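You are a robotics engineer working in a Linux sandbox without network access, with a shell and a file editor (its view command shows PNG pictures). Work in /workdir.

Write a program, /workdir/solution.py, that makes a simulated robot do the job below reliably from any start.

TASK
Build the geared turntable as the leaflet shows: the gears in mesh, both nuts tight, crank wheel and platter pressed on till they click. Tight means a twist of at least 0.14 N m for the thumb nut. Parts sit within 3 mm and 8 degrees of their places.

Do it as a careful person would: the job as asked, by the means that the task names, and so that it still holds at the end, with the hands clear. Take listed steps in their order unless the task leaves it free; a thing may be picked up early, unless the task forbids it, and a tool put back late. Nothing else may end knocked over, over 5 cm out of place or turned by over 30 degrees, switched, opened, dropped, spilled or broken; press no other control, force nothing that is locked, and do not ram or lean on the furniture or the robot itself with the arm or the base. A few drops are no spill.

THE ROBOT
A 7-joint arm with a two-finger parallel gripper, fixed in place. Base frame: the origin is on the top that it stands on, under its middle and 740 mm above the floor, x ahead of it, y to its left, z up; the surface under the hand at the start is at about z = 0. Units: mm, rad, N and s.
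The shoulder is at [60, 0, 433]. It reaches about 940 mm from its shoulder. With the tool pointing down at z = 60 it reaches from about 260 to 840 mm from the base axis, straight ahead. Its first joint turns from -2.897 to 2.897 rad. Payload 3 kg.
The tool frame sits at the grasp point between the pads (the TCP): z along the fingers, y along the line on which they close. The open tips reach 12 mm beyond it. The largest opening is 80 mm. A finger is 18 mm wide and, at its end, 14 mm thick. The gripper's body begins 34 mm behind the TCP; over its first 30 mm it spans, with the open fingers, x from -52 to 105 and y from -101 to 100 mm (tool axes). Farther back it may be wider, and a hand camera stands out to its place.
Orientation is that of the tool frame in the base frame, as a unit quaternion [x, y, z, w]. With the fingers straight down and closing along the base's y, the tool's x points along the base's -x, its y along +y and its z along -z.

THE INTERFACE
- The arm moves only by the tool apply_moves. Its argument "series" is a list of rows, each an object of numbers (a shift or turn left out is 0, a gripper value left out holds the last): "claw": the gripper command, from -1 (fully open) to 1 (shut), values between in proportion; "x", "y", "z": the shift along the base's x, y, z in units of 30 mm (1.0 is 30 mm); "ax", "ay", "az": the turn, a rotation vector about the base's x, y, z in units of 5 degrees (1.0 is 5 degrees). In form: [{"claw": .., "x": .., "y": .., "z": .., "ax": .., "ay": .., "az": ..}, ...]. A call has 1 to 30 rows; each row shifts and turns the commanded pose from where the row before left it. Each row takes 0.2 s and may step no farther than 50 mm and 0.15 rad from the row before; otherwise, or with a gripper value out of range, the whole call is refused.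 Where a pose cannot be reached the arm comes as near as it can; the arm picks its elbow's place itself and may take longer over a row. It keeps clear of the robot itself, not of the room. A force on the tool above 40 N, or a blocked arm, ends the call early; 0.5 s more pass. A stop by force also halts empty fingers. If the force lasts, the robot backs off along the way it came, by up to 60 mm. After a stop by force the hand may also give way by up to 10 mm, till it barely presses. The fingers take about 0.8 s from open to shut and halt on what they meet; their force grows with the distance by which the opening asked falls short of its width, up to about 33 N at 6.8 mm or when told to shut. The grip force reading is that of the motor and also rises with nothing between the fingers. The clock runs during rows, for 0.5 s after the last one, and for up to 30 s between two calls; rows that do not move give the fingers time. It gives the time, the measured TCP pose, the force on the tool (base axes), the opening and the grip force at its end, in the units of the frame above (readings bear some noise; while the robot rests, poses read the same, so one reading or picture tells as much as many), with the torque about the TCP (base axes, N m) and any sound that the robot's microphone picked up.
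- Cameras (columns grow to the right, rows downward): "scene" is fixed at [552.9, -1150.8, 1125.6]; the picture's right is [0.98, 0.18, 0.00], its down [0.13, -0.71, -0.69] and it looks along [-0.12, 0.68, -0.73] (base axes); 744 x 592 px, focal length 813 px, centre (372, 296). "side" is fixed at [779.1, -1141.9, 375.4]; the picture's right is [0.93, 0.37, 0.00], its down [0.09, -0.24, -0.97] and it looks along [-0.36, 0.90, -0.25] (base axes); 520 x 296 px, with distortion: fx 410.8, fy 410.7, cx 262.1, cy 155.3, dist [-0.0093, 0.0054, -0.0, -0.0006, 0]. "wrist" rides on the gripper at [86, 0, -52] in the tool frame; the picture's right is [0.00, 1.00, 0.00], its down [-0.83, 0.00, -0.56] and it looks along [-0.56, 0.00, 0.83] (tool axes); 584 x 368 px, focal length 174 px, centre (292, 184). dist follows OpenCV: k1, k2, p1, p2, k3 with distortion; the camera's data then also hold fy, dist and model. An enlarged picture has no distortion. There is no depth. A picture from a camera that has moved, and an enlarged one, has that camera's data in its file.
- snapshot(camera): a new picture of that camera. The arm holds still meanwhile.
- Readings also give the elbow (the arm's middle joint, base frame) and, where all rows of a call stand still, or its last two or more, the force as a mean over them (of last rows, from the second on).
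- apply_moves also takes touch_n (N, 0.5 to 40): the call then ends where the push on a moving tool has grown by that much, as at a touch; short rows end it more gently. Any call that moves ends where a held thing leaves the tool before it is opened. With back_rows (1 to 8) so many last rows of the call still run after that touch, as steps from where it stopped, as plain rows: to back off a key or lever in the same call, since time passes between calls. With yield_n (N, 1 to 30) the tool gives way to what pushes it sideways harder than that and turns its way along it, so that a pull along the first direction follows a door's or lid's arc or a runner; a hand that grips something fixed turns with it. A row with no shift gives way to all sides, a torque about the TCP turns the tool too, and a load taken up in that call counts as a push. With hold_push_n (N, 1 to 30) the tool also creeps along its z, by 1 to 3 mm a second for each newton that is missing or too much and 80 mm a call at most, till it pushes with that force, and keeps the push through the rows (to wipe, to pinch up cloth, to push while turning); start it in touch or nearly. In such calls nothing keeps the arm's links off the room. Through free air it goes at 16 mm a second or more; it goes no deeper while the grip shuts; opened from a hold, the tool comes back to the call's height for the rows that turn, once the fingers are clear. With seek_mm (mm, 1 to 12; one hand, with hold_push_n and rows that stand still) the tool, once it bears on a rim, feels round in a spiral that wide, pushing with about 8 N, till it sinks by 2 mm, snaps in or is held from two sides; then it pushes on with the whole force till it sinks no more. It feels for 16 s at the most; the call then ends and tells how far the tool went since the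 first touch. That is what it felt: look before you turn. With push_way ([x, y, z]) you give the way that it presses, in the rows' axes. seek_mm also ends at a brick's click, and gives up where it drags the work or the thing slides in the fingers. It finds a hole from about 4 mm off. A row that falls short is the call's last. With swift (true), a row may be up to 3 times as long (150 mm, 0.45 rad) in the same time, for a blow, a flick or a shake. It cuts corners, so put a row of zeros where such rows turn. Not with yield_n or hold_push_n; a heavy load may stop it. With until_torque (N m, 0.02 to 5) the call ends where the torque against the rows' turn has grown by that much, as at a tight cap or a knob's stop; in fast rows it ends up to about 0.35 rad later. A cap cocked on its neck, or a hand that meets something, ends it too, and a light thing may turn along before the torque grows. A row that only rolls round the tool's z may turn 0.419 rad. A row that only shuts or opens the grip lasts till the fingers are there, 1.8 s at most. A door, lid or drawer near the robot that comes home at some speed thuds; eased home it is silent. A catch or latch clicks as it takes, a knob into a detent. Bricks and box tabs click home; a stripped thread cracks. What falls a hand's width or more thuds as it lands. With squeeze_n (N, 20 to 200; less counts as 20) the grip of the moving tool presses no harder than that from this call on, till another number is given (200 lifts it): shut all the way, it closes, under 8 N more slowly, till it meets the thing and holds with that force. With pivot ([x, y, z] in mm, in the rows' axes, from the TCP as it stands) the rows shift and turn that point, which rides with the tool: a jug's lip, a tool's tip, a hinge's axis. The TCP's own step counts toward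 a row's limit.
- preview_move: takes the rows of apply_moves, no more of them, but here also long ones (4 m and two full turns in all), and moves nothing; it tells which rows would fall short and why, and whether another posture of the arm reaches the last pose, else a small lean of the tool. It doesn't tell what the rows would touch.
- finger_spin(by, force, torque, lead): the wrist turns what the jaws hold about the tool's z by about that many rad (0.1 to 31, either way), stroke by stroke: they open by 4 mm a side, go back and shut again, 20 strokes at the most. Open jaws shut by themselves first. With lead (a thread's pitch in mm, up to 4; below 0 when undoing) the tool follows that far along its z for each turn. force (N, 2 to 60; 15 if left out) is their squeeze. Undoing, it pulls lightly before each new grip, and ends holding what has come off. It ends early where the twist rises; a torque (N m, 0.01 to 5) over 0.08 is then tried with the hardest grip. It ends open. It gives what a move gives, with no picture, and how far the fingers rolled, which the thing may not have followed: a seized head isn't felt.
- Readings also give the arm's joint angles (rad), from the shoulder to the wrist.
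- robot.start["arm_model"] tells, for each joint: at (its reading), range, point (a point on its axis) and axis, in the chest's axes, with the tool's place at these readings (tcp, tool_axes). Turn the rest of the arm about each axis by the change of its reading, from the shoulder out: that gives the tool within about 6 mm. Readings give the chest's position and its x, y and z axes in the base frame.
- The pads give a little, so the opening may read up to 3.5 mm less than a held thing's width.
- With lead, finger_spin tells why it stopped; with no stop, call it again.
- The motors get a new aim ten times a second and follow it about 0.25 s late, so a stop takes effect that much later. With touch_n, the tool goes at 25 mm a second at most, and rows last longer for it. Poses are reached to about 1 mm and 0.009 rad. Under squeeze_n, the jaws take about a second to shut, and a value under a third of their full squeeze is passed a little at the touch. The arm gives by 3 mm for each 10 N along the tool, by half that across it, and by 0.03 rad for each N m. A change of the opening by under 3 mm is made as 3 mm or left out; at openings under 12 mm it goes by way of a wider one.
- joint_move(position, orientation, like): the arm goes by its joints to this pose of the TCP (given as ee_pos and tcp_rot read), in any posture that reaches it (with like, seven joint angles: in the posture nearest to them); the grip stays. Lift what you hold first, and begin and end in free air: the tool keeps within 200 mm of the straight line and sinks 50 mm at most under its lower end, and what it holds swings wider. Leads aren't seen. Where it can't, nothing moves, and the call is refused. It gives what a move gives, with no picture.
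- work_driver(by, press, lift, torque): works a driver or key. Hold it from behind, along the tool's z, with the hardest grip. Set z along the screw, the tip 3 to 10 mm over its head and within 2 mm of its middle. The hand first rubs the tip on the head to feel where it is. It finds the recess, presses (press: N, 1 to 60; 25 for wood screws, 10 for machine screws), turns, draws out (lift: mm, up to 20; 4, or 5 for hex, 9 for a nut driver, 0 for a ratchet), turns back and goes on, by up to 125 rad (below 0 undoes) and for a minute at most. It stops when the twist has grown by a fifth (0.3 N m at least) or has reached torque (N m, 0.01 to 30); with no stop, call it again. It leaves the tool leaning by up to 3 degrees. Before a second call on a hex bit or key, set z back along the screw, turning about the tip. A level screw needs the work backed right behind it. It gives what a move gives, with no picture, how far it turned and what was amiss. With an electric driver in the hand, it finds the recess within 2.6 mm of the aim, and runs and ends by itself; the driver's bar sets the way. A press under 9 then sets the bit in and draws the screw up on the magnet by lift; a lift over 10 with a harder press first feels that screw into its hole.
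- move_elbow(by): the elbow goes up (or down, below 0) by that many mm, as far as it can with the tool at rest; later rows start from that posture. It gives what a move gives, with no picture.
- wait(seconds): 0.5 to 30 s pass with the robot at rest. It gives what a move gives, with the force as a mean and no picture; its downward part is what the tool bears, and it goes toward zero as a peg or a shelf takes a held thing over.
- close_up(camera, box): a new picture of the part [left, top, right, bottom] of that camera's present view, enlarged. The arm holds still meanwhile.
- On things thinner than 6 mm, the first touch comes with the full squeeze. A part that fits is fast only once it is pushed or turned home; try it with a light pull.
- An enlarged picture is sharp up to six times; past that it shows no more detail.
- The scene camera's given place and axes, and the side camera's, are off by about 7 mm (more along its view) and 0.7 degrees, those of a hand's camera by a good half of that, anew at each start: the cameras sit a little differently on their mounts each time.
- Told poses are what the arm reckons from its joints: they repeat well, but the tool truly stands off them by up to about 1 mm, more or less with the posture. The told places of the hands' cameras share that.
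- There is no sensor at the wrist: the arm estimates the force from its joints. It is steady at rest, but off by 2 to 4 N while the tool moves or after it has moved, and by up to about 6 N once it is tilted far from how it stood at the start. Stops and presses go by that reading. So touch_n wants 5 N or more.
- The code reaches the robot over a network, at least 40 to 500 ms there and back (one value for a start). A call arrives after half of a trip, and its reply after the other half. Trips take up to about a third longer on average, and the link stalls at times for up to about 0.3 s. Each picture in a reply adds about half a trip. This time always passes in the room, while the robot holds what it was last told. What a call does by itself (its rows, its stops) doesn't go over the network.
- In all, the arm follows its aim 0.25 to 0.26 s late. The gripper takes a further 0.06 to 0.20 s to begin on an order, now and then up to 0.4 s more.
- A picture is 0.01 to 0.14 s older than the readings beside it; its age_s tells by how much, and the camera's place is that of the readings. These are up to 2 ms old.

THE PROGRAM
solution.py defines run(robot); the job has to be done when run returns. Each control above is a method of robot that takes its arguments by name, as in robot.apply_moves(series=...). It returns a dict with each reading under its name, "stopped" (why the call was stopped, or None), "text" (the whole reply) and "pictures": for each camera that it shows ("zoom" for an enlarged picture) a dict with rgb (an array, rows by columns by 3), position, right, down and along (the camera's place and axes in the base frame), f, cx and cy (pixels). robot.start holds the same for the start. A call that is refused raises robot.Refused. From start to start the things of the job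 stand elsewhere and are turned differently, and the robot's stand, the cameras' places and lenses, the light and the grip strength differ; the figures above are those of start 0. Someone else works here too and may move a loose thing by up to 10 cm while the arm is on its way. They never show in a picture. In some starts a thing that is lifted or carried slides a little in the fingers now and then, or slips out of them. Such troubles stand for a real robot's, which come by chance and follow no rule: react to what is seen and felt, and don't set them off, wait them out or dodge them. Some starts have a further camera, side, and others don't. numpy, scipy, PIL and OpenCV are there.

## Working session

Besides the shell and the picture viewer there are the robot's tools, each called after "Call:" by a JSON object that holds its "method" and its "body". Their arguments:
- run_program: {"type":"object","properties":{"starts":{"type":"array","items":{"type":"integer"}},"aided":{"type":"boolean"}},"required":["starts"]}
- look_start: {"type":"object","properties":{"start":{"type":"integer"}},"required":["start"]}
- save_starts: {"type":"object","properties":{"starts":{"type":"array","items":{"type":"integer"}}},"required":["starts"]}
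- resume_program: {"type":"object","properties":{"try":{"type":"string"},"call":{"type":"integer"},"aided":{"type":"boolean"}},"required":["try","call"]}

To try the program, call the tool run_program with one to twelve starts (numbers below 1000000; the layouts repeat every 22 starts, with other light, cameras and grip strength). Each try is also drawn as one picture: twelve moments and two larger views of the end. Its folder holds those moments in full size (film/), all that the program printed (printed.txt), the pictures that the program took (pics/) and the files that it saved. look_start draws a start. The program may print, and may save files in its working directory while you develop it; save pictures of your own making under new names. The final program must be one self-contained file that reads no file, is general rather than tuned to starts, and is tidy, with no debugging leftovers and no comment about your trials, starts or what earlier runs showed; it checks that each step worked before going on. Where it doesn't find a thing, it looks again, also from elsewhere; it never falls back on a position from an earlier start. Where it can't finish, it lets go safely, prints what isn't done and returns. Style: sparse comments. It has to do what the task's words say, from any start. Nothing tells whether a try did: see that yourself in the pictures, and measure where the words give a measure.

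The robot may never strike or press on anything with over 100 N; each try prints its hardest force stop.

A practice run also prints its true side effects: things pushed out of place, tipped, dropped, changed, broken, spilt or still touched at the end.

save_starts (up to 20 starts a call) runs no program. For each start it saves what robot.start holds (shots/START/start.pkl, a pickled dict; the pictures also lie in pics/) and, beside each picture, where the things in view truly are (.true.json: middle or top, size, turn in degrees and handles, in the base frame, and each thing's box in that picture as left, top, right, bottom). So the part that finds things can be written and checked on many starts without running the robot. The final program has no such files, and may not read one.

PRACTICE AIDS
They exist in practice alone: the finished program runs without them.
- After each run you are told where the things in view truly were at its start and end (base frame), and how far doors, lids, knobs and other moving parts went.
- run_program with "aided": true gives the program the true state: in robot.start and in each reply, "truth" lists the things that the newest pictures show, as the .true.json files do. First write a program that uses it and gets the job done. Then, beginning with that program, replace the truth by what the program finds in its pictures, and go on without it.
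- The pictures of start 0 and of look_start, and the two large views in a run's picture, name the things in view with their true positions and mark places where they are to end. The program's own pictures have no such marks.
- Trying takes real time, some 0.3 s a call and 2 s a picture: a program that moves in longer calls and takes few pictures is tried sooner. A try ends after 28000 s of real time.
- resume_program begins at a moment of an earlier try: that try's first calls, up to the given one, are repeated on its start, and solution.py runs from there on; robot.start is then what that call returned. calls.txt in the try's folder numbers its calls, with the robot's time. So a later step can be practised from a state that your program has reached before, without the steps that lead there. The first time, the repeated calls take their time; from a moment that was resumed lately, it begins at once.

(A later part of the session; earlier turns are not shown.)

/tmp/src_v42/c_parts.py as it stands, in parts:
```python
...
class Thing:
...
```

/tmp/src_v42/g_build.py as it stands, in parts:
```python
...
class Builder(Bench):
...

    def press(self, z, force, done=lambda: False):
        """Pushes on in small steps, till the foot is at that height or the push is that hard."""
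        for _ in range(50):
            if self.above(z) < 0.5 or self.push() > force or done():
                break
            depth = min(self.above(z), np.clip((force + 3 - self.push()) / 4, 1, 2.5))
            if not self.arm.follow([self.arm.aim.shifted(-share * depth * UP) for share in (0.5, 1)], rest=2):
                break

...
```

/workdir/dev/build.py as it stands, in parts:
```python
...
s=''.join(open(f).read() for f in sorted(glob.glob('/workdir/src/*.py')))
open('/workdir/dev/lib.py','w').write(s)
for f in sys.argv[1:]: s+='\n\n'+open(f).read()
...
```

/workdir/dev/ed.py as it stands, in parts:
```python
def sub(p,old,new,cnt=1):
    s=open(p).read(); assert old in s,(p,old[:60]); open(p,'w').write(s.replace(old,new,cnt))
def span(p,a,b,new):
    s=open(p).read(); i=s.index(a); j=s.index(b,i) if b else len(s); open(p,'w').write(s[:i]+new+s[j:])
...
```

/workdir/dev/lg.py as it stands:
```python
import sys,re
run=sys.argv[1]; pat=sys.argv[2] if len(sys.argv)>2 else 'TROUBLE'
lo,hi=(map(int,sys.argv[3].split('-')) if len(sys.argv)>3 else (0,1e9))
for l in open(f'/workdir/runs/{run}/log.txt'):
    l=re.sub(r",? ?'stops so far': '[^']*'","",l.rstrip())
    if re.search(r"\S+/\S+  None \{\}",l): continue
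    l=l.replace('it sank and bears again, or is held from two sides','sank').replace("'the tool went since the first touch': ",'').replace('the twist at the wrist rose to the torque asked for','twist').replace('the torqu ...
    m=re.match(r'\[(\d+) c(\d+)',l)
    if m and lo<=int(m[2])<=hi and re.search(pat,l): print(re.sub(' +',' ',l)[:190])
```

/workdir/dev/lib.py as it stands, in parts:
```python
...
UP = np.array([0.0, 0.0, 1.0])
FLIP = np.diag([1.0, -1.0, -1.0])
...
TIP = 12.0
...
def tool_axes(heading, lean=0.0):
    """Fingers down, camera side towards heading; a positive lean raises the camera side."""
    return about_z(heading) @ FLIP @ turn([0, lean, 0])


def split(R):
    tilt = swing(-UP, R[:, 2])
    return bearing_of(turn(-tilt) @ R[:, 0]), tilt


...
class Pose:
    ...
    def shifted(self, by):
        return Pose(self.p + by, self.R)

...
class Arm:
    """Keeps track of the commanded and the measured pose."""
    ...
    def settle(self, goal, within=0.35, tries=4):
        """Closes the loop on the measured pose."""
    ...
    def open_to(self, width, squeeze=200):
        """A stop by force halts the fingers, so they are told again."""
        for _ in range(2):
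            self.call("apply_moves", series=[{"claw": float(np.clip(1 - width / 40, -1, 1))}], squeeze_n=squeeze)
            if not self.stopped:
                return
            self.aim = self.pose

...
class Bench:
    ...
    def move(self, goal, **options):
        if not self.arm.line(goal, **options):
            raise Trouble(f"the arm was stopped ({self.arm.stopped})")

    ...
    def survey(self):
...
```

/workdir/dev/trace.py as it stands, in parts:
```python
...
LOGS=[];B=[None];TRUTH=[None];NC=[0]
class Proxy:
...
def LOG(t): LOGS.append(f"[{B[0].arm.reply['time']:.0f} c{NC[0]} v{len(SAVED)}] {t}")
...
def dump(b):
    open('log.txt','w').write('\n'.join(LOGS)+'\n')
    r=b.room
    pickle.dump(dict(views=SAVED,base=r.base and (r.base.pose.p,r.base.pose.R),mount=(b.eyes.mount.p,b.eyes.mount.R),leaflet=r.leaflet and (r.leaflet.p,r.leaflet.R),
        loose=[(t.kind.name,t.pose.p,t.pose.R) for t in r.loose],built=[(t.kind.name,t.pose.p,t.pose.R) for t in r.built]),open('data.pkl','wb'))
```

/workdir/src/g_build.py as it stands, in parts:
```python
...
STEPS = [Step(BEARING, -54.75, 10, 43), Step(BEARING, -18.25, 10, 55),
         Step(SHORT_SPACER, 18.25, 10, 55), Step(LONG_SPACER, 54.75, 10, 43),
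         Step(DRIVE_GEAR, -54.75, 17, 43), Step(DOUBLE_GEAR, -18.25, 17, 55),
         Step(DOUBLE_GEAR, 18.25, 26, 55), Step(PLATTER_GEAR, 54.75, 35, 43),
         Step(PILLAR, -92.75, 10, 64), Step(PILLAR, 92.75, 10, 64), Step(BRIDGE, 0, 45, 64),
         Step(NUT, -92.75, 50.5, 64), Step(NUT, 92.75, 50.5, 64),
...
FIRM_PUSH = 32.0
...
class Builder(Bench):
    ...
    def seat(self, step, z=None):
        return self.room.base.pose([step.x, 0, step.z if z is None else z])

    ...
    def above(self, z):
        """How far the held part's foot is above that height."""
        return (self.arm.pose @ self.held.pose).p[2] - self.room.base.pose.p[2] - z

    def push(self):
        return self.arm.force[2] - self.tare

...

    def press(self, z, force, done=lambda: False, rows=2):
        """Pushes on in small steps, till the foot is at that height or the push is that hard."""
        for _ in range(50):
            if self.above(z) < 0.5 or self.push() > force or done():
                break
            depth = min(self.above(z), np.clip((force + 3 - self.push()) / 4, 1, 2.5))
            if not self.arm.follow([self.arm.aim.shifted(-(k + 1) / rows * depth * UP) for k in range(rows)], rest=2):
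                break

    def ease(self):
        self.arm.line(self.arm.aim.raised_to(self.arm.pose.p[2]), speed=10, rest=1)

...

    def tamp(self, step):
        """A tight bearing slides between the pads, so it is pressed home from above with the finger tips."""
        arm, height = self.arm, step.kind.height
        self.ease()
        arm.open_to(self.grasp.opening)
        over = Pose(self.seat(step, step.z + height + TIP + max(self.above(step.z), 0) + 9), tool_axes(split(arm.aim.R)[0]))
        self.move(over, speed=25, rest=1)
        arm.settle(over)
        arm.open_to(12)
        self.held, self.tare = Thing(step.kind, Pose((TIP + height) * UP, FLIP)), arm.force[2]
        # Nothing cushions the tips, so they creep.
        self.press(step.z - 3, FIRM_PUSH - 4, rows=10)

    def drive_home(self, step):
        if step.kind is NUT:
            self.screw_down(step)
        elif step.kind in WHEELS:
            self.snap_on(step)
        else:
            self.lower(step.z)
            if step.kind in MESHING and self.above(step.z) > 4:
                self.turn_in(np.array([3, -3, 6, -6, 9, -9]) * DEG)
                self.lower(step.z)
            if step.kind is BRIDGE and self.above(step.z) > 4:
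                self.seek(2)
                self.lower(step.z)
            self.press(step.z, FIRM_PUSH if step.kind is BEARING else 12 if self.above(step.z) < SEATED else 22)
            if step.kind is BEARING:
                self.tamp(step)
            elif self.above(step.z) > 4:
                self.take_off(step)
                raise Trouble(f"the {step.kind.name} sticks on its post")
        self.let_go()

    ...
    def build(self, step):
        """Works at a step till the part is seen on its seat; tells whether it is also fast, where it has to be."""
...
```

Call:
{"method": "run_program", "body": {"starts": [111,102,59,75,54,104], "aided": true}}

```text
start 111: the program ran to its end; ended at 400 s after 244 calls; force stops 0; side effects: none; picture: runs/048_start111/film.png
truly, at the start (base frame, mm): thrust bearing middle [560.0, -518.0, 4.0], turned -53.0 degrees; bridge pillar middle [654.0, -109.0, 18.0], turned -90.0 degrees; thrust bearing middle [822.0, -196.0, 4.0], turned -132.0 degrees; bridge pillar middle [784.0, -286.0, 18.0], turned -55.0 degrees; short spacer middle [444.0, -277.0, 8.0], turned -171.0 degrees; long spacer middle [547.0, 6.0, 13.0], turned 116.0 degrees; drive gear middle [335.0, -166.0, 24.0], turned -89.0 degrees; double gear middle [505.0, 45.0, 9.0], turned 34.0 degrees; double gear middle [490.0, -336.0, 9.0], turned -15.0 degrees; platter gear middle [242.0, 109.0, 15.0], turned -62.0 degrees; gear bridge middle [567.0, -114.0, 15.0], turned -49.0 degrees; thumb nut middle [728.0, -266.0, 6.0], turned 8.0 degrees; thumb nut middle [733.0, -149.0, 6.0], turned -179.0 degrees; crank wheel middle [314.0, -313.0, 20.0], turned -136.0 degrees; platter middle [755.0, -451.0, 10.0], turned -33.0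 degrees; turntable base middle [516.0, -191.0, 32.0], turned -45.0 degrees
truly, at the end (base frame, mm): thrust bearing middle [478.0, -152.0, 13.0], turned -24.0 degrees; bridge pillar middle [654.0, -109.0, 18.0], turned -90.0 degrees; thrust bearing middle [503.0, -178.0, 13.0], turned 158.0 degrees; bridge pillar middle [784.0, -286.0, 18.0], turned -55.0 degrees; short spacer middle [444.0, -277.0, 8.0], turned -171.0 degrees; long spacer middle [547.0, 6.0, 13.0], turned 116.0 degrees; drive gear middle [335.0, -166.0, 24.0], turned -89.0 degrees; double gear middle [505.0, 45.0, 9.0], turned 34.0 degrees; double gear middle [490.0, -336.0, 9.0], turned -15.0 degrees; platter gear middle [242.0, 109.0, 15.0], turned -62.0 degrees; gear bridge middle [567.0, -114.0, 15.0], turned -49.0 degrees; thumb nut middle [728.0, -266.0, 6.0], turned 8.0 degrees; thumb nut middle [733.0, -149.0, 6.0], turned -179.0 degrees; crank wheel middle [314.0, -313.0, 20.0], turned -136.0 degrees; platter middle [755.0, -451.0, 10.0], turned -33.0 degrees; turntable base middle [516.0, -191.0, 32.0], turned -45.0 degrees
2 built; troubles 0 t 398.8

start 102: the program ran to its end; ended at 385 s after 253 calls; force stops 1, the hardest at 43 N; side effects: none; picture: runs/048_start102/film.png
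truly, at the start (base frame, mm): thrust bearing middle [689.0, -225.0, 4.0], turned -122.0 degrees; bridge pillar middle [544.0, -317.0, 18.0], turned 156.0 degrees; thrust bearing middle [619.0, -320.0, 4.0], turned 32.0 degrees; bridge pillar middle [722.0, -165.0, 18.0], turned 167.0 degrees; short spacer middle [433.0, -279.0, 8.0], turned -177.0 degrees; long spacer middle [569.0, -501.0, 13.0], turned 71.0 degrees; drive gear middle [390.0, -331.0, 24.0], turned 95.0 degrees; double gear middle [191.0, -186.0, 9.0], turned 125.0 degrees; double gear middle [435.0, -23.0, 9.0], turned -4.0 degrees; platter gear middle [296.0, -61.0, 15.0], turned -68.0 degrees; gear bridge middle [610.0, -90.0, 15.0], turned -20.0 degrees; thumb nut middle [390.0, -200.0, 6.0], turned -148.0 degrees; thumb nut middle [697.0, -270.0, 6.0], turned 49.0 degrees; crank wheel middle [274.0, -244.0, 20.0], turned 53.0 degrees; platter middle [745.0, -400.0, 10.0], turned -151.0 degrees; turntable base middle [516.0, -191.0, 32.0], turned -45.0 degrees
truly, at the end (base frame, mm): thrust bearing middle [501.0, -179.0, 13.0], turned -112.0 degrees; bridge pillar middle [544.0, -317.0, 18.0], turned 156.0 degrees; thrust bearing middle [475.0, -154.0, 13.0], turned 44.0 degrees; bridge pillar middle [722.0, -165.0, 18.0], turned 167.0 degrees; short spacer middle [433.0, -279.0, 8.0], turned -177.0 degrees; long spacer middle [569.0, -501.0, 13.0], turned 71.0 degrees; drive gear middle [390.0, -331.0, 24.0], turned 95.0 degrees; double gear middle [191.0, -186.0, 9.0], turned 125.0 degrees; double gear middle [435.0, -23.0, 9.0], turned -4.0 degrees; platter gear middle [296.0, -61.0, 15.0], turned -68.0 degrees; gear bridge middle [610.0, -90.0, 15.0], turned -20.0 degrees; thumb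 nut middle [390.0, -200.0, 6.0], turned -148.0 degrees; thumb nut middle [697.0, -270.0, 6.0], turned 49.0 degrees; crank wheel middle [274.0, -244.0, 20.0], turned 53.0 degrees; platter middle [745.0, -400.0, 10.0], turned -151.0 degrees; turntable base middle [514.0, -192.0, 32.0], turned -44.0 degrees
2 built; troubles 1 t 383.3

start 59: the program ran to its end; ended at 334 s after 229 calls; force stops 0; side effects: none; picture: runs/048_start59/film.png
truly, at the start (base frame, mm): thrust bearing middle [596.0, -278.0, 4.0], turned 88.0 degrees; bridge pillar middle [760.0, -352.0, 18.0], turned 137.0 degrees; thrust bearing middle [701.0, -431.0, 4.0], turned 23.0 degrees; bridge pillar middle [368.0, -260.0, 18.0], turned 138.0 degrees; short spacer middle [438.0, -283.0, 8.0], turned 126.0 degrees; long spacer middle [395.0, -233.0, 13.0], turned 146.0 degrees; drive gear middle [368.0, 113.0, 24.0], turned 42.0 degrees; double gear middle [239.0, -254.0, 9.0], turned -93.0 degrees; double gear middle [300.0, -163.0, 9.0], turned 21.0 degrees; platter gear middle [249.0, 71.0, 15.0], turned 15.0 degrees; gear bridge middle [630.0, -169.0, 15.0], turned -51.0 degrees; thumb nut middle [659.0, -108.0, 6.0], turned 30.0 degrees; thumb nut middle [481.0, -453.0, 6.0], turned 32.0 degrees; crank wheel middle [392.0, 35.0, 20.0], turned -129.0 degrees; platter middle [427.0, -385.0, 10.0], turned -72.0 degrees; leaflet middle [620.0, 133.0, 133.0], turned -46.0 degrees
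truly, at the end (base frame, mm): thrust bearing middle [442.0, -118.0, 13.0], turned 96.0 degrees; bridge pillar middle [760.0, -352.0, 18.0], turned 137.0 degrees; thrust bearing middle [468.0, -144.0, 13.0], turned 35.0 degrees; bridge pillar middle [368.0, -260.0, 18.0], turned 138.0 degrees; short spacer middle [438.0, -283.0, 8.0], turned 126.0 degrees; long spacer middle [395.0, -233.0, 13.0], turned 146.0 degrees; drive gear middle [368.0, 113.0, 24.0], turned 42.0 degrees; double gear middle [239.0, -254.0, 9.0], turned -93.0 degrees; double gear middle [300.0, -163.0, 9.0], turned 21.0 degrees; platter gear middle [249.0, 71.0, 15.0], turned 15.0 degrees; gear bridge middle [630.0, -169.0, 15.0], turned -51.0 degrees; thumb nut middle [659.0, -108.0, 6.0], turned 30.0 degrees; thumb nut middle [481.0, -453.0, 6.0], turned 32.0 degrees; crank wheel middle [392.0, 35.0, 20.0], turned -129.0 degrees; platter middle [427.0, -385.0, 10.0], turned -72.0 degrees; turntable base middle [481.0, -157.0, 32.0], turned -45.0 degrees
2 built; troubles 0 t 332.9

start 75: the program ran to its end; ended at 297 s after 210 calls; force stops 1, the hardest at 40 N; side effects: none; picture: runs/048_start75/film.png
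truly, at the start (base frame, mm): thrust bearing middle [284.0, 242.0, 4.0], turned 8.0 degrees; bridge pillar middle [198.0, 178.0, 18.0], turned -99.0 degrees; thrust bearing middle [402.0, 139.0, 4.0], turned -89.0 degrees; bridge pillar middle [639.0, 249.0, 18.0], turned -175.0 degrees; short spacer middle [260.0, 75.0, 8.0], turned -173.0 degrees; long spacer middle [251.0, 113.0, 13.0], turned 26.0 degrees; drive gear middle [673.0, 94.0, 24.0], turned 121.0 degrees; double gear middle [746.0, 166.0, 9.0], turned 10.0 degrees; double gear middle [611.0, 385.0, 9.0], turned 159.0 degrees; platter gear middle [804.0, 290.0, 15.0], turned 159.0 degrees; gear bridge middle [498.0, 56.0, 15.0], turned 179.0 degrees; thumb nut middle [333.0, 185.0, 6.0], turned 11.0 degrees; thumb nut middle [244.0, 389.0, 6.0], turned 54.0 degrees; crank wheel middle [856.0, 10.0, 20.0], turned 97.0 degrees; platter middle [403.0, 337.0, 10.0], turned -12.0 degrees; turntable base middle [550.0, 170.0, 32.0], turned 180.0 degrees
truly, at the end (base frame, mm): thrust bearing middle [568.0, 168.0, 13.0], turned -22.0 degrees; bridge pillar middle [198.0, 178.0, 18.0], turned -99.0 degrees; thrust bearing middle [604.0, 167.0, 13.0], turned -89.0 degrees; bridge pillar middle [639.0, 249.0, 18.0], turned -175.0 degrees; short spacer middle [260.0, 75.0, 8.0], turned -173.0 degrees; long spacer middle [251.0, 113.0, 13.0], turned 26.0 degrees; drive gear middle [673.0, 94.0, 24.0], turned 121.0 degrees; double gear middle [746.0, 166.0, 9.0], turned 10.0 degrees; double gear middle [611.0, 385.0, 9.0], turned 159.0 degrees; platter gear middle [804.0, 290.0, 15.0], turned 159.0 degrees; gear bridge middle [498.0, 56.0, 15.0], turned 179.0 degrees; thumb nut middle [333.0, 185.0,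 6.0], turned 11.0 degrees; thumb nut middle [244.0, 389.0, 6.0], turned 54.0 degrees; crank wheel middle [856.0, 10.0, 20.0], turned 97.0 degrees; platter middle [403.0, 337.0, 10.0], turned -12.0 degrees; turntable base middle [549.0, 168.0, 32.0], turned 179.0 degrees
2 built; troubles 0 t 295.7

start 54: the program ran to its end; ended at 337 s after 264 calls; force stops 0; side effects: none; picture: runs/048_start54/film.png
truly, at the start (base frame, mm): thrust bearing middle [707.0, 201.0, 4.0], turned 135.0 degrees; bridge pillar middle [650.0, 252.0, 18.0], turned -9.0 degrees; thrust bearing middle [764.0, 406.0, 4.0], turned 66.0 degrees; bridge pillar middle [682.0, 378.0, 18.0], turned -28.0 degrees; short spacer middle [453.0, 43.0, 8.0], turned -97.0 degrees; long spacer middle [549.0, 314.0, 13.0], turned -168.0 degrees; drive gear middle [595.0, 104.0, 24.0], turned -37.0 degrees; double gear middle [264.0, 243.0, 9.0], turned -35.0 degrees; double gear middle [480.0, 119.0, 9.0], turned 1.0 degrees; platter gear middle [392.0, 106.0, 15.0], turned -82.0 degrees; gear bridge middle [494.0, 384.0, 15.0], turned -6.0 degrees; thumb nut middle [826.0, 203.0, 6.0], turned -85.0 degrees; thumb nut middle [773.0, 47.0, 6.0], turned 173.0 degrees; crank wheel middle [306.0, 352.0, 20.0], turned 128.0 degrees; platter middle [766.0, 287.0, 10.0], turned 103.0 degrees; parts rest middle [494.0, 384.0, 6.0], turned -6.0 degrees
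truly, at the end (base frame, mm): thrust bearing middle [445.0, 230.0, 13.0], turned 159.0 degrees; bridge pillar middle [650.0, 252.0, 18.0], turned -9.0 degrees; thrust bearing middle [482.0, 230.0, 13.0], turned 67.0 degrees; bridge pillar middle [682.0, 378.0, 18.0], turned -28.0 degrees; short spacer middle [453.0, 43.0, 8.0], turned -97.0 degrees; long spacer middle [549.0, 314.0, 13.0], turned -168.0 degrees; drive gear middle [595.0, 104.0, 24.0], turned -37.0 degrees; double gear middle [264.0, 243.0, 9.0], turned -35.0 degrees; double gear middle [480.0, 119.0, 9.0], turned 1.0 degrees; platter gear middle [392.0, 106.0, 15.0], turned -82.0 degrees; gear bridge middle [494.0, 384.0, 15.0], turned -6.0 degrees; thumb nut middle [826.0, 203.0, 6.0], turned -85.0 degrees; thumb nut middle [773.0, 47.0, 6.0], turned 173.0 degrees; crank wheel middle [306.0, 352.0, 20.0], turned 128.0 degrees; platter middle [766.0, 287.0, 10.0], turned 103.0 degrees; turntable base middle [500.0, 230.0, 32.0], turned 0.0 degrees
2 built; troubles 0 t 335.9

start 104: the program ran to its end; ended at 261 s after 214 calls; force stops 0; side effects: none; picture: runs/048_start104/film.png
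truly, at the start (base frame, mm): thrust bearing middle [194.0, 675.0, 4.0], turned -79.0 degrees; bridge pillar middle [296.0, 513.0, 18.0], turned -148.0 degrees; thrust bearing middle [368.0, 402.0, 4.0], turned -91.0 degrees; bridge pillar middle [460.0, 735.0, 18.0], turned 83.0 degrees; short spacer middle [466.0, 466.0, 8.0], turned 78.0 degrees; long spacer middle [307.0, 555.0, 13.0], turned 67.0 degrees; drive gear middle [142.0, 297.0, 24.0], turned 124.0 degrees; double gear middle [-27.0, 254.0, 9.0], turned -158.0 degrees; double gear middle [-47.0, 456.0, 9.0], turned -51.0 degrees; platter gear middle [17.0, 344.0, 15.0], turned -94.0 degrees; gear bridge middle [58.0, 568.0, 15.0], turned 33.0 degrees; thumb nut middle [309.0, 363.0, 6.0], turned -166.0 degrees; thumb nut middle [294.0, 665.0, 6.0], turned 76.0 degrees; crank wheel middle [220.0, 401.0, 20.0], turned -42.0 degrees; platter middle [285.0, 763.0, 10.0], turned 146.0 degrees; turntable base middle [156.0, 481.0, 32.0], turned 45.0 degrees
truly, at the end (base frame, mm): thrust bearing middle [143.0, 468.0, 13.0], turned -68.0 degrees; bridge pillar middle [296.0, 513.0, 18.0], turned -148.0 degrees; thrust bearing middle [117.0, 442.0, 13.0], turned -67.0 degrees; bridge pillar middle [460.0, 735.0, 18.0], turned 83.0 degrees; short spacer middle [466.0, 466.0, 8.0], turned 78.0 degrees; long spacer middle [307.0, 555.0, 13.0], turned 67.0 degrees; drive gear middle [142.0, 297.0, 24.0], turned 124.0 degrees; double gear middle [-27.0, 254.0, 9.0], turned -158.0 degrees; double gear middle [-47.0, 456.0, 9.0], turned -51.0 degrees; platter gear middle [17.0, 344.0, 15.0], turned -94.0 degrees; gear bridge middle [58.0, 568.0, 15.0], turned 33.0 degrees; thumb nut middle [309.0, 363.0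, 6.0], turned -166.0 degrees; thumb nut middle [294.0, 665.0, 6.0], turned 76.0 degrees; crank wheel middle [220.0, 401.0, 20.0], turned -42.0 degrees; platter middle [285.0, 763.0, 10.0], turned 146.0 degrees; turntable base middle [156.0, 481.0, 32.0], turned 45.0 degrees
2 built; troubles 0 t 260.9
```

```bash
cd /workdir && for s in 102 75; do echo == $s; python3 dev/lg.py 048_start$s 'CAL|TROUBLE|limit|tampstep|press|INSPECT|lower' | head -60; done; for s in 111 59 54 104; do python3 dev/lg.py 048_start$s 'CAL|INSPECT'; done
```

```text
== 102
[57 c41 v18] CAL [-0.85 1.37 0.81] [ 2.98 -3. 10.71] base [ 515.7 -190.2 -0.2] t[0. 0.] y-44.9
[118 c95 v54] TROUBLE the thrust bearing is no longer there @pick<fetch<build
[178 c139 v69] lower 37: 2.8 F2
[188 c141 v69] lower 10: 26.6 F2
[210 c154 v69] press 10.0: 0.1 F19/32
[220 c159 v69] tampstep z6.9 F3 w12.9
[223 c160 v69] tampstep z4.4 F3 w12.6
[226 c161 v69] tampstep z2.2 F3 w12.9
[229 c162 v69] tampstep z0.4 F7 w12.6
[233 c163 v69] tampstep z0.4 F12 w12.9
[236 c164 v69] tampstep z0.2 F18 w12.9
[239 c165 v69] follow/press row 12: the force on the tool passed its limit at 43 N (the readings are from after the stop) p[ 476.2 -153.1 28.9] F[-9. -0. 26.] w12.2
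[239 c165 v69] tampstep z-0.1 F26 w12.2
[239 c165 v69] press 7.0: 3.1 F26/28
[251 c175 v72] INSPECT thrust bearing [0.15 0.07 0.1 ] y-43.7 m0.77 Terr[-0.4 0.9 0.4] y44 t0
[295 c208 v84] lower 49: 1.7 F5
[297 c209 v84] lower 10: 36.6 F-2
[327 c227 v84] press 10.0: -0.2 F17/32
[343 c236 v84] tampstep z6.5 F0 w11.5
[346 c237 v84] tampstep z4.4 F-0 w11.5
[350 c238 v84] tampstep z2.2 F-0 w11.5
[353 c239 v84] tampstep z0.8 F4 w11.5
[356 c240 v84] tampstep z0.8 F12 w11.5
[359 c241 v84] tampstep z0.2 F15 w11.5
[363 c242 v84] tampstep z-0.9 F19 w11.5
[366 c243 v84] tampstep z-1.3 F25 w11.5
[369 c244 v84] tampstep z-1.3 F28 w11.5
[372 c245 v84] tampstep z-1.3 F31 w11.5
[372 c245 v84] press 7.0: 1.9 F31/28
[383 c253 v86] INSPECT thrust bearing [0.16 0.25 0.04] y-43.7 m0.76 Terr[-0.9 0.4 0.4] y-112 t0
== 75
[48 c41 v18] CAL [ 4.37 4.64 -3.22] [-2.92 -0.76 1.11] base [549.7 170.1 -0.1] t[0. 0.] y180.0
[101 c96 v49] lower 37: 2.5 F6
[108 c98 v49] lower 10: 27.4 F1
[130 c113 v49] press 10.0: -0.5 F24/32
[144 c122 v49] tampstep z6.3 F1 w11.8
[148 c123 v49] tampstep z4.6 F2 w11.8
[151 c124 v49] tampstep z2.0 F1 w11.8
[154 c125 v49] tampstep z0.0 F3 w11.8
[157 c126 v49] tampstep z0.0 F8 w11.8
[160 c127 v49] tampstep z-0.1 F15 w11.8
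[163 c128 v49] tampstep z-0.1 F20 w11.8
[166 c129 v49] tampstep z-0.5 F28 w11.8
[169 c130 v49] tampstep z-0.5 F28 w11.8
[172 c131 v49] tampstep z-0.5 F30 w11.8
[172 c131 v49] press 7.0: 2.6 F30/28
[182 c139 v51] INSPECT thrust bearing [-0.15 -0.04 0.56] y-180.0 m0.85 Terr[-0.1 0.2 1. ] y-88 t0
[217 c167 v59] lower 49: 2.3 F7
[225 c169 v59] lower 10: 38.9 F2
[254 c188 v59] press 10.0: -0.4 F20/32
[262 c193 v59] tampstep z6.9 F0 w11.5
[266 c194 v59] tampstep z3.9 F1 w11.5
[269 c195 v59] tampstep z1.6 F-0 w11.5
[272 c196 v59] tampstep z0.3 F3 w11.5
[275 c197 v59] tampstep z0.2 F10 w11.5
[278 c198 v59] tampstep z0.2 F16 w11.5
[281 c199 v59] tampstep z0.0 F21 w11.5
[284 c200 v59] tampstep z-0.4 F29 w11.5
[284 c200 v59] press 7.0: 2.7 F29/28
[286 c201 v59] follow/line row 7: the force on the tool passed its limit at 40 N (the readings are from after the stop) p[568.1 169.7 28.8] F[ 2. -3. 1.] w11.5
[296 c210 v62] INSPECT thrust bearing [-0.07 -0.27 0.32] y179.4 m0.88 Terr[-0.8 0. 0.7] y-22 t0
[65 c44 v18] CAL [ 0.81 -2.75 16.55] [ 1.39 -4.58 2.68] base [ 516.3 -191.1 0. ] t[0. 0.] y-45.1
[233 c147 v55] INSPECT thrust bearing [ 0.2 0.27 -0.15] y-45.0 m0.71 Terr[ 0.3 -0.4 0.4] y-24 t0
[399 c244 v73] INSPECT thrust bearing [ 0.22 0.26 -0.18] y-45.0 m0.78 Terr[0.3 0.1 0.4] y158 t0
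[54 c41 v18] CAL [-1.4 -1.07 2.12] [ 5.11 6.88 -0.46] base [ 481. -155.5 -0.1] t[0. 0.] y-45.0
[204 c154 v66] INSPECT thrust bearing [ 0.15 0.04 -0.03] y-44.9 m0.74 Terr[0.6 0.3 0.4] y96 t0
[333 c229 v78] INSPECT thrust bearing [0.16 0.11 0.14] y-44.9 m0.74 Terr[0.2 0.2 0.6] y35 t0
[48 c41 v18] CAL [0.19 4.75 2.19] [ 1.15 -3.4 -0.3 ] base [500. 230.3 -0. ] t[0. 0.] y-0.0
[186 c157 v61] INSPECT thrust bearing [ 0.21 0.28 -0.16] y-0.1 m0.78 Terr[0.3 0.4 0.3] y159 t0
[336 c264 v80] INSPECT thrust bearing [0.23 0.08 0.08] y0.1 m0.76 Terr[0.1 0.2 0.5] y67 t0
[47 c41 v18] CAL [ 4.48 -1.44 0.94] [-6.99 3.82 4.74] base [155.7 479.8 0.1] t[0. 0.] y44.9
[160 c142 v61] INSPECT thrust bearing [-0.01 0.34 -0.09] y45.0 m0.73 Terr[ 0.1 -0.8 0.5] y-67 t0
[261 c214 v72] INSPECT thrust bearing [ 0.07 0.33 -0.01] y45.1 m0.75 Terr[-0.1 -1.1 0.6] y-68 t0
```

```bash
cd /workdir && cp src/g_build.py /tmp/g_build_tamp.py && cat > /tmp/e2.py <<'EOF'
import sys; sys.path.insert(0,'/workdir/dev')
from ed import *
span(G,"    def tamp(self, step):","    def drive_home(","""    def press_afresh(self, step):
        \"\"\"A tight bearing creeps up between the pads, so it is gripped again, higher up, for the last push.\"\"\"
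        arm, depth = self.arm, TIP + 4
        self.ease()
        arm.open_to(self.grasp.opening)
        over = Pose(self.seat(step, step.z + max(self.above(step.z), 0) + depth), tool_axes(split(arm.aim.R)[0]))
        self.move(over, speed=25, rest=1)
        arm.settle(over)
        self.held, self.tare = Thing(step.kind, Pose(depth * UP, FLIP)), arm.force[2]
        arm.open_to(0)
        self.press(step.z - 3, FIRM_PUSH - 2)

""")
sub(G,"self.tamp(step)","self.press_afresh(step)")
sub(G,"done=lambda: False, rows=2):","done=lambda: False):")
sub(G,"[self.arm.aim.shifted(-(k + 1) / rows * depth * UP) for k in range(rows)]","[self.arm.aim.shifted(-share * depth * UP) for share in (0.5, 1)]")
EOF
python3 /tmp/e2.py && cat > dev/main9.py <<'EOF'
class Done(BaseException): pass
_pa=Builder.press_afresh
def pa(s,step):
    _pa(s,step)
    arm,height=s.arm,step.kind.height
    s.ease(); arm.open_to(s.grasp.opening)
    over=Pose(s.seat(step,step.z+height+TIP+7),tool_axes(split(arm.aim.R)[0]))
    s.move(over,speed=25,rest=1); arm.settle(over); arm.open_to(12); s.tare=arm.force[2]
    out=[]
    for _ in range(14):
        arm.follow([arm.aim.shifted(-(k+1)/10*2*UP) for k in range(10)],rest=2)
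        out.append(f'{arm.pose.p[2]-29:.1f}/{s.push():.0f}')
        if s.push()>26 or arm.stopped: break
    LOG('   CHECK '+' '.join(out))
Builder.press_afresh=pa
def run(robot):
    b=B[0]=Builder(Proxy(robot)); n=[0]; ins=Builder.inspect
    def inspect(s,st):
        r=ins(s,st); n[0]+=1
        if n[0]>MAXI: raise Done()
        return r
    Builder.inspect=inspect
    try:
        b.survey()
        for step in STEPS[:UPTO]: b.build(step)
    except (Exception,Done): print(traceback.format_exc()[-200:])
    print(len(b.room.built),'built; troubles',sum('TROUBLE' in l for l in LOGS),'t',b.arm.reply['time'])
    dump(b)
UPTO=2;MAXI=6
_f=Arm.follow
def follow(s,*a,**k):
    r=_f(s,*a,**k)
    if any(f.name=='press_afresh' for f in traceback.extract_stack()[-8:]) and s.width<19: LOG(f'   step z{s.pose.p[2]-26:.1f} F{B[0].push():.0f} w{s.width}')
    return r
Arm.follow=follow
EOF
grep -n "BEARING = " -A4 src/c_parts.py; python3 dev/build.py dev/keep.py dev/trace.py dev/main9.py
```

```text
62:BEARING = tube("thrust bearing", "neutral", 9.5, 4.2, 7, 13.3, (0, -7, 7, -14, 14))
63-SHORT_SPACER = tube("short spacer", "neutral", 7, 4.2, 16, 18)
64-LONG_SPACER = tube("long spacer", "green", 7, 4.2, 25, 23.5)
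65-PILLAR = tube("pillar", "neutral", 7, 3.3, 35, 30)
66-NUT = Kind("thumb nut", "gold", [(0, 7.5, 0, 2), (0, 9.6, 2, 11)], np.vstack([circle(9.53, 11), circle(3.3, 11)]),
```

Call:
{"method": "run_program", "body": {"starts": [111,102,59,75,54], "aided": true}}

```text
start 111: the program ran to its end; ended at 438 s after 264 calls; force stops 0; side effects: none; picture: runs/049_start111/film.png
truly, at the start (base frame, mm): thrust bearing middle [560.0, -518.0, 4.0], turned -53.0 degrees; bridge pillar middle [654.0, -109.0, 18.0], turned -90.0 degrees; thrust bearing middle [822.0, -196.0, 4.0], turned -132.0 degrees; bridge pillar middle [784.0, -286.0, 18.0], turned -55.0 degrees; short spacer middle [444.0, -277.0, 8.0], turned -171.0 degrees; long spacer middle [547.0, 6.0, 13.0], turned 116.0 degrees; drive gear middle [335.0, -166.0, 24.0], turned -89.0 degrees; double gear middle [505.0, 45.0, 9.0], turned 34.0 degrees; double gear middle [490.0, -336.0, 9.0], turned -15.0 degrees; platter gear middle [242.0, 109.0, 15.0], turned -62.0 degrees; gear bridge middle [567.0, -114.0, 15.0], turned -49.0 degrees; thumb nut middle [728.0, -266.0, 6.0], turned 8.0 degrees; thumb nut middle [733.0, -149.0, 6.0], turned -179.0 degrees; crank wheel middle [314.0, -313.0, 20.0], turned -136.0 degrees; platter middle [755.0, -451.0, 10.0], turned -33.0 degrees; turntable base middle [516.0, -191.0, 32.0], turned -45.0 degrees
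truly, at the end (base frame, mm): thrust bearing middle [477.0, -153.0, 13.0], turned -23.0 degrees; bridge pillar middle [654.0, -109.0, 18.0], turned -90.0 degrees; thrust bearing middle [503.0, -179.0, 13.0], turned 157.0 degrees; bridge pillar middle [784.0, -286.0, 18.0], turned -55.0 degrees; short spacer middle [444.0, -277.0, 8.0], turned -171.0 degrees; long spacer middle [547.0, 6.0, 13.0], turned 116.0 degrees; drive gear middle [335.0, -166.0, 24.0], turned -89.0 degrees; double gear middle [505.0, 45.0, 9.0], turned 34.0 degrees; double gear middle [490.0, -336.0, 9.0], turned -15.0 degrees; platter gear middle [242.0, 109.0, 15.0], turned -62.0 degrees; gear bridge middle [567.0, -114.0, 15.0], turned -49.0 degrees; thumb nut middle [728.0, -266.0, 6.0], turned 8.0 degrees; thumb nut middle [733.0, -149.0, 6.0], turned -179.0 degrees; crank wheel middle [314.0, -313.0, 20.0], turned -136.0 degrees; platter middle [755.0, -451.0, 10.0], turned -33.0 degrees; turntable base middle [516.0, -192.0, 32.0], turned -45.0 degrees
2 built; troubles 0 t 436.8

start 102: the program ran to its end; ended at 396 s after 256 calls; force stops 0; side effects: none; picture: runs/049_start102/film.png
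truly, at the start (base frame, mm): thrust bearing middle [689.0, -225.0, 4.0], turned -122.0 degrees; bridge pillar middle [544.0, -317.0, 18.0], turned 156.0 degrees; thrust bearing middle [619.0, -320.0, 4.0], turned 32.0 degrees; bridge pillar middle [722.0, -165.0, 18.0], turned 167.0 degrees; short spacer middle [433.0, -279.0, 8.0], turned -177.0 degrees; long spacer middle [569.0, -501.0, 13.0], turned 71.0 degrees; drive gear middle [390.0, -331.0, 24.0], turned 95.0 degrees; double gear middle [191.0, -186.0, 9.0], turned 125.0 degrees; double gear middle [435.0, -23.0, 9.0], turned -4.0 degrees; platter gear middle [296.0, -61.0, 15.0], turned -68.0 degrees; gear bridge middle [610.0, -90.0, 15.0], turned -20.0 degrees; thumb nut middle [390.0, -200.0, 6.0], turned -148.0 degrees; thumb nut middle [697.0, -270.0, 6.0], turned 49.0 degrees; crank wheel middle [274.0, -244.0, 20.0], turned 53.0 degrees; platter middle [745.0, -400.0, 10.0], turned -151.0 degrees; turntable base middle [516.0, -191.0, 32.0], turned -45.0 degrees
truly, at the end (base frame, mm): thrust bearing middle [503.0, -178.0, 13.0], turned -113.0 degrees; bridge pillar middle [544.0, -317.0, 18.0], turned 156.0 degrees; thrust bearing middle [477.0, -152.0, 13.0], turned 27.0 degrees; bridge pillar middle [722.0, -165.0, 18.0], turned 167.0 degrees; short spacer middle [433.0, -279.0, 8.0], turned -177.0 degrees; long spacer middle [569.0, -501.0, 13.0], turned 71.0 degrees; drive gear middle [390.0, -331.0, 24.0], turned 95.0 degrees; double gear middle [191.0, -186.0, 9.0], turned 125.0 degrees; double gear middle [435.0, -23.0, 9.0], turned -4.0 degrees; platter gear middle [296.0, -61.0, 15.0], turned -68.0 degrees; gear bridge middle [610.0, -90.0, 15.0], turned -20.0 degrees; thumb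 nut middle [390.0, -200.0, 6.0], turned -148.0 degrees; thumb nut middle [697.0, -270.0, 6.0], turned 49.0 degrees; crank wheel middle [274.0, -244.0, 20.0], turned 53.0 degrees; platter middle [745.0, -400.0, 10.0], turned -151.0 degrees; turntable base middle [516.0, -191.0, 32.0], turned -45.0 degrees
2 built; troubles 0 t 394.7

start 59: the program ran to its end; ended at 386 s after 251 calls; force stops 0; side effects: none; picture: runs/049_start59/film.png
truly, at the start (base frame, mm): thrust bearing middle [596.0, -278.0, 4.0], turned 88.0 degrees; bridge pillar middle [760.0, -352.0, 18.0], turned 137.0 degrees; thrust bearing middle [701.0, -431.0, 4.0], turned 23.0 degrees; bridge pillar middle [368.0, -260.0, 18.0], turned 138.0 degrees; short spacer middle [438.0, -283.0, 8.0], turned 126.0 degrees; long spacer middle [395.0, -233.0, 13.0], turned 146.0 degrees; drive gear middle [368.0, 113.0, 24.0], turned 42.0 degrees; double gear middle [239.0, -254.0, 9.0], turned -93.0 degrees; double gear middle [300.0, -163.0, 9.0], turned 21.0 degrees; platter gear middle [249.0, 71.0, 15.0], turned 15.0 degrees; gear bridge middle [630.0, -169.0, 15.0], turned -51.0 degrees; thumb nut middle [659.0, -108.0, 6.0], turned 30.0 degrees; thumb nut middle [481.0, -453.0, 6.0], turned 32.0 degrees; crank wheel middle [392.0, 35.0, 20.0], turned -129.0 degrees; platter middle [427.0, -385.0, 10.0], turned -72.0 degrees; leaflet middle [620.0, 133.0, 133.0], turned -46.0 degrees
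truly, at the end (base frame, mm): thrust bearing middle [443.0, -118.0, 13.0], turned 97.0 degrees; bridge pillar middle [760.0, -352.0, 18.0], turned 137.0 degrees; thrust bearing middle [469.0, -145.0, 13.0], turned 25.0 degrees; bridge pillar middle [368.0, -260.0, 18.0], turned 138.0 degrees; short spacer middle [438.0, -283.0, 8.0], turned 126.0 degrees; long spacer middle [395.0, -233.0, 13.0], turned 146.0 degrees; drive gear middle [368.0, 113.0, 24.0], turned 42.0 degrees; double gear middle [239.0, -254.0, 9.0], turned -93.0 degrees; double gear middle [300.0, -163.0, 9.0], turned 21.0 degrees; platter gear middle [249.0, 71.0, 15.0], turned 15.0 degrees; gear bridge middle [630.0, -169.0, 15.0], turned -51.0 degrees; thumb nut middle [659.0, -108.0, 6.0], turned 30.0 degrees; thumb nut middle [481.0, -453.0, 6.0], turned 32.0 degrees; crank wheel middle [392.0, 35.0, 20.0], turned -129.0 degrees; platter middle [427.0, -385.0, 10.0], turned -72.0 degrees; turntable base middle [481.0, -158.0, 32.0], turned -45.0 degrees
2 built; troubles 0 t 385.1

start 75: the program ran to its end; ended at 337 s after 244 calls; force stops 0; side effects: none; picture: runs/049_start75/film.png
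truly, at the start (base frame, mm): thrust bearing middle [284.0, 242.0, 4.0], turned 8.0 degrees; bridge pillar middle [198.0, 178.0, 18.0], turned -99.0 degrees; thrust bearing middle [402.0, 139.0, 4.0], turned -89.0 degrees; bridge pillar middle [639.0, 249.0, 18.0], turned -175.0 degrees; short spacer middle [260.0, 75.0, 8.0], turned -173.0 degrees; long spacer middle [251.0, 113.0, 13.0], turned 26.0 degrees; drive gear middle [673.0, 94.0, 24.0], turned 121.0 degrees; double gear middle [746.0, 166.0, 9.0], turned 10.0 degrees; double gear middle [611.0, 385.0, 9.0], turned 159.0 degrees; platter gear middle [804.0, 290.0, 15.0], turned 159.0 degrees; gear bridge middle [498.0, 56.0, 15.0], turned 179.0 degrees; thumb nut middle [333.0, 185.0, 6.0], turned 11.0 degrees; thumb nut middle [244.0, 389.0, 6.0], turned 54.0 degrees; crank wheel middle [856.0, 10.0, 20.0], turned 97.0 degrees; platter middle [403.0, 337.0, 10.0], turned -12.0 degrees; turntable base middle [550.0, 170.0, 32.0], turned 180.0 degrees
truly, at the end (base frame, mm): thrust bearing middle [569.0, 170.0, 13.0], turned -22.0 degrees; bridge pillar middle [198.0, 178.0, 18.0], turned -99.0 degrees; thrust bearing middle [606.0, 170.0, 13.0], turned -88.0 degrees; bridge pillar middle [639.0, 249.0, 18.0], turned -175.0 degrees; short spacer middle [260.0, 75.0, 8.0], turned -173.0 degrees; long spacer middle [251.0, 113.0, 13.0], turned 26.0 degrees; drive gear middle [673.0, 94.0, 24.0], turned 121.0 degrees; double gear middle [746.0, 166.0, 9.0], turned 10.0 degrees; double gear middle [611.0, 385.0, 9.0], turned 159.0 degrees; platter gear middle [804.0, 290.0, 15.0], turned 159.0 degrees; gear bridge middle [498.0, 56.0, 15.0], turned 179.0 degrees; thumb nut middle [333.0, 185.0,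 6.0], turned 11.0 degrees; thumb nut middle [244.0, 389.0, 6.0], turned 54.0 degrees; crank wheel middle [856.0, 10.0, 20.0], turned 97.0 degrees; platter middle [403.0, 337.0, 10.0], turned -12.0 degrees; turntable base middle [550.0, 170.0, 32.0], turned 180.0 degrees
2 built; troubles 0 t 336.3

start 54: the program ran to its end; ended at 365 s after 280 calls; force stops 0; side effects: none; picture: runs/049_start54/film.png
truly, at the start (base frame, mm): thrust bearing middle [707.0, 201.0, 4.0], turned 135.0 degrees; bridge pillar middle [650.0, 252.0, 18.0], turned -9.0 degrees; thrust bearing middle [764.0, 406.0, 4.0], turned 66.0 degrees; bridge pillar middle [682.0, 378.0, 18.0], turned -28.0 degrees; short spacer middle [453.0, 43.0, 8.0], turned -97.0 degrees; long spacer middle [549.0, 314.0, 13.0], turned -168.0 degrees; drive gear middle [595.0, 104.0, 24.0], turned -37.0 degrees; double gear middle [264.0, 243.0, 9.0], turned -35.0 degrees; double gear middle [480.0, 119.0, 9.0], turned 1.0 degrees; platter gear middle [392.0, 106.0, 15.0], turned -82.0 degrees; gear bridge middle [494.0, 384.0, 15.0], turned -6.0 degrees; thumb nut middle [826.0, 203.0, 6.0], turned -85.0 degrees; thumb nut middle [773.0, 47.0, 6.0], turned 173.0 degrees; crank wheel middle [306.0, 352.0, 20.0], turned 128.0 degrees; platter middle [766.0, 287.0, 10.0], turned 103.0 degrees; parts rest middle [494.0, 384.0, 6.0], turned -6.0 degrees
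truly, at the end (base frame, mm): thrust bearing middle [445.0, 230.0, 13.0], turned 157.0 degrees; bridge pillar middle [650.0, 252.0, 18.0], turned -9.0 degrees; thrust bearing middle [482.0, 229.0, 13.0], turned 67.0 degrees; bridge pillar middle [682.0, 378.0, 18.0], turned -28.0 degrees; short spacer middle [453.0, 43.0, 8.0], turned -97.0 degrees; long spacer middle [549.0, 314.0, 13.0], turned -168.0 degrees; drive gear middle [595.0, 104.0, 24.0], turned -37.0 degrees; double gear middle [264.0, 243.0, 9.0], turned -35.0 degrees; double gear middle [480.0, 119.0, 9.0], turned 1.0 degrees; platter gear middle [392.0, 106.0, 15.0], turned -82.0 degrees; gear bridge middle [494.0, 384.0, 15.0], turned -6.0 degrees; thumb nut middle [826.0, 203.0, 6.0], turned -85.0 degrees; thumb nut middle [773.0, 47.0, 6.0], turned 173.0 degrees; crank wheel middle [306.0, 352.0, 20.0], turned 128.0 degrees; platter middle [766.0, 287.0, 10.0], turned 103.0 degrees; turntable base middle [500.0, 229.0, 32.0], turned 0.0 degrees
2 built; troubles 0 t 364.0
```

```bash
cd /workdir && for s in 111 102 59 75 54; do echo == $s; python3 dev/lg.py 049_start$s 'TROUBLE|limit|step z|press|INSPECT|CHECK' | cut -d']' -f2 | tr '\n' ';' | sed 's/ step //g'; echo; done
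```

```text
== 111
 press 10.0: 0.1 F19/32;z-2.3 F1 w16.8;z-0.1 F6 w16.7;z-0.2 F15 w16.7;z-1.4 F17 w16.8;z-2.4 F20 w16.8;z-2.5 F21 w16.8; press 7.0: 0.5 F21/30; CHECK 5.1/1 3.1/1 1.0/2 0.4/5 0.3/11 0.3/16 -0.2/21 -0.4/25 -0.4/30; INSPECT thrust bearing [ 0.17 0.29 -0.17; press 10.0: 0.4 F25/32;z-2.7 F2 w16.8;z0.4 F9 w16.7;z0.4 F15 w16.7;z-0.7 F17 w16.8;z-3.0 F18 w16.8; press 7.0: -0.0 F18/30; CHECK 5.1/1 3.0/1 1.1/1 0.0/3 -0.1/9 -0.1/14 -0.2/19 -0.5/24 -0.5/31; INSPECT thrust bearing [ 0.18 0.24 -0.03;
== 102
 press 10.0: 0.5 F18/32;z-2.1 F1 w17.8;z-0.1 F5 w17.8;z-0.2 F13 w17.5;z-1.9 F14 w17.5;z-3.5 F15 w17.1; press 7.0: -0.2 F15/30; CHECK 4.8/1 2.5/0 0.5/0 -0.5/3 -0.5/9 -0.6/14 -1.0/19 -1.1/23 -1.1/28; INSPECT thrust bearing [0.07 0.27 0.09; press 10.0: 0.4 F18/32;z-2.0 F1 w16.8;z-0.4 F5 w16.8;z-0.4 F13 w16.8;z-1.4 F16 w16.8;z-3.0 F17 w16.8; press 7.0: 0.3 F17/30; CHECK 4.9/-1 2.8/0 0.9/1 -1.0/1 -1.0/6 -1.1/11 -1.1/17 -1.2/22 -1.2/28; INSPECT thrust bearing [0.16 0.26 0.08;
== 59
 press 10.0: 0.3 F22/32;z-2.1 F1 w17.8;z-0.3 F6 w17.8;z-0.3 F15 w17.8;z-2.1 F17 w17.8;z-2.2 F20 w17.8;z-2.2 F20 w17.8;z-2.4 F22 w17.8;z-3.3 F23 w17.8; press 7.0: -0.1 F23/30; CHECK 4.5/1 3.7/0 1.7/-0 0.1/1 0.0/8 0.0/14 -0.1/20 -0.1/26 -0.1/31; INSPECT thrust bearing [ 0.08 0.41 -0.2 ; press 10.0: 0.5 F19/32;z-1.6 F-1 w16.7;z-0.8 F4 w16.7;z-0.8 F10 w16.7;z-1.3 F14 w16.7;z-2.1 F20 w16.7;z-2.5 F20 w16.7;z-3.1 F20 w16.7; press 7.0: 0.1 F20/30; CHECK 5.1/0 2.8/-0 0.9/-1 -0.1/2 -0.2/8 -0.2/14 -0.3/19 -0.3/25 -0.4/30; INSPECT thrust bearing [ 0.28 0.27 -0.18;
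== 75
 press 10.0: -0.4 F23/32;z-3.2 F-0 w17.7;z0.1 F3 w17.4;z0.1 F11 w17.4;z0.1 F16 w17.4;z-0.7 F22 w17.4;z-1.6 F25 w17.7;z-3.1 F25 w17.7; press 7.0: -0.1 F25/30; CHECK 5.0/-0 3.0/0 1.0/0 -0.3/3 -0.3/8 -0.4/13 -0.4/18 -0.4/22 -0.5/27; INSPECT thrust bearing [-0.14 -0.07 0.45; press 10.0: -0.5 F21/32;z-2.8 F-0 w16.7;z-0.1 F7 w16.4;z-0.1 F13 w16.4;z-0.1 F18 w16.4;z-1.1 F24 w16.4;z-2.8 F24 w16.7; press 7.0: 0.2 F24/30; CHECK 5.1/0 3.0/0 1.0/1 -0.1/3 -0.2/6 -0.2/11 -0.2/16 -0.3/21 -0.3/26; INSPECT thrust bearing [-0.13 -0.28 0.22;
== 54
 press 10.0: 0.1 F20/32;z-2.7 F-1 w16.9;z0.6 F9 w16.6;z0.6 F14 w16.6;z-1.1 F16 w16.9;z-2.7 F17 w16.9; press 7.0: 0.1 F17/30; CHECK 5.7/1 3.6/1 1.3/1 0.3/3 0.3/9 0.2/15 0.1/20 -0.2/25 -0.3/31; INSPECT thrust bearing [ 0.14 0.3 -0.13; press 10.0: 0.3 F12/32;z-2.5 F-7 w16.6;z1.5 F5 w16.6;z1.2 F13 w16.6;z0.8 F17 w16.6;z-1.7 F17 w16.6;z-2.3 F18 w16.6;z-3.0 F18 w16.6; press 7.0: -0.2 F18/30; CHECK 6.0/-0 4.1/-1 1.9/-1 -0.1/1 -0.2/6 -0.2/11 -0.3/17 -0.3/22 -0.4/28; INSPECT thrust bearing [ 0.25 0. -0.12;
```

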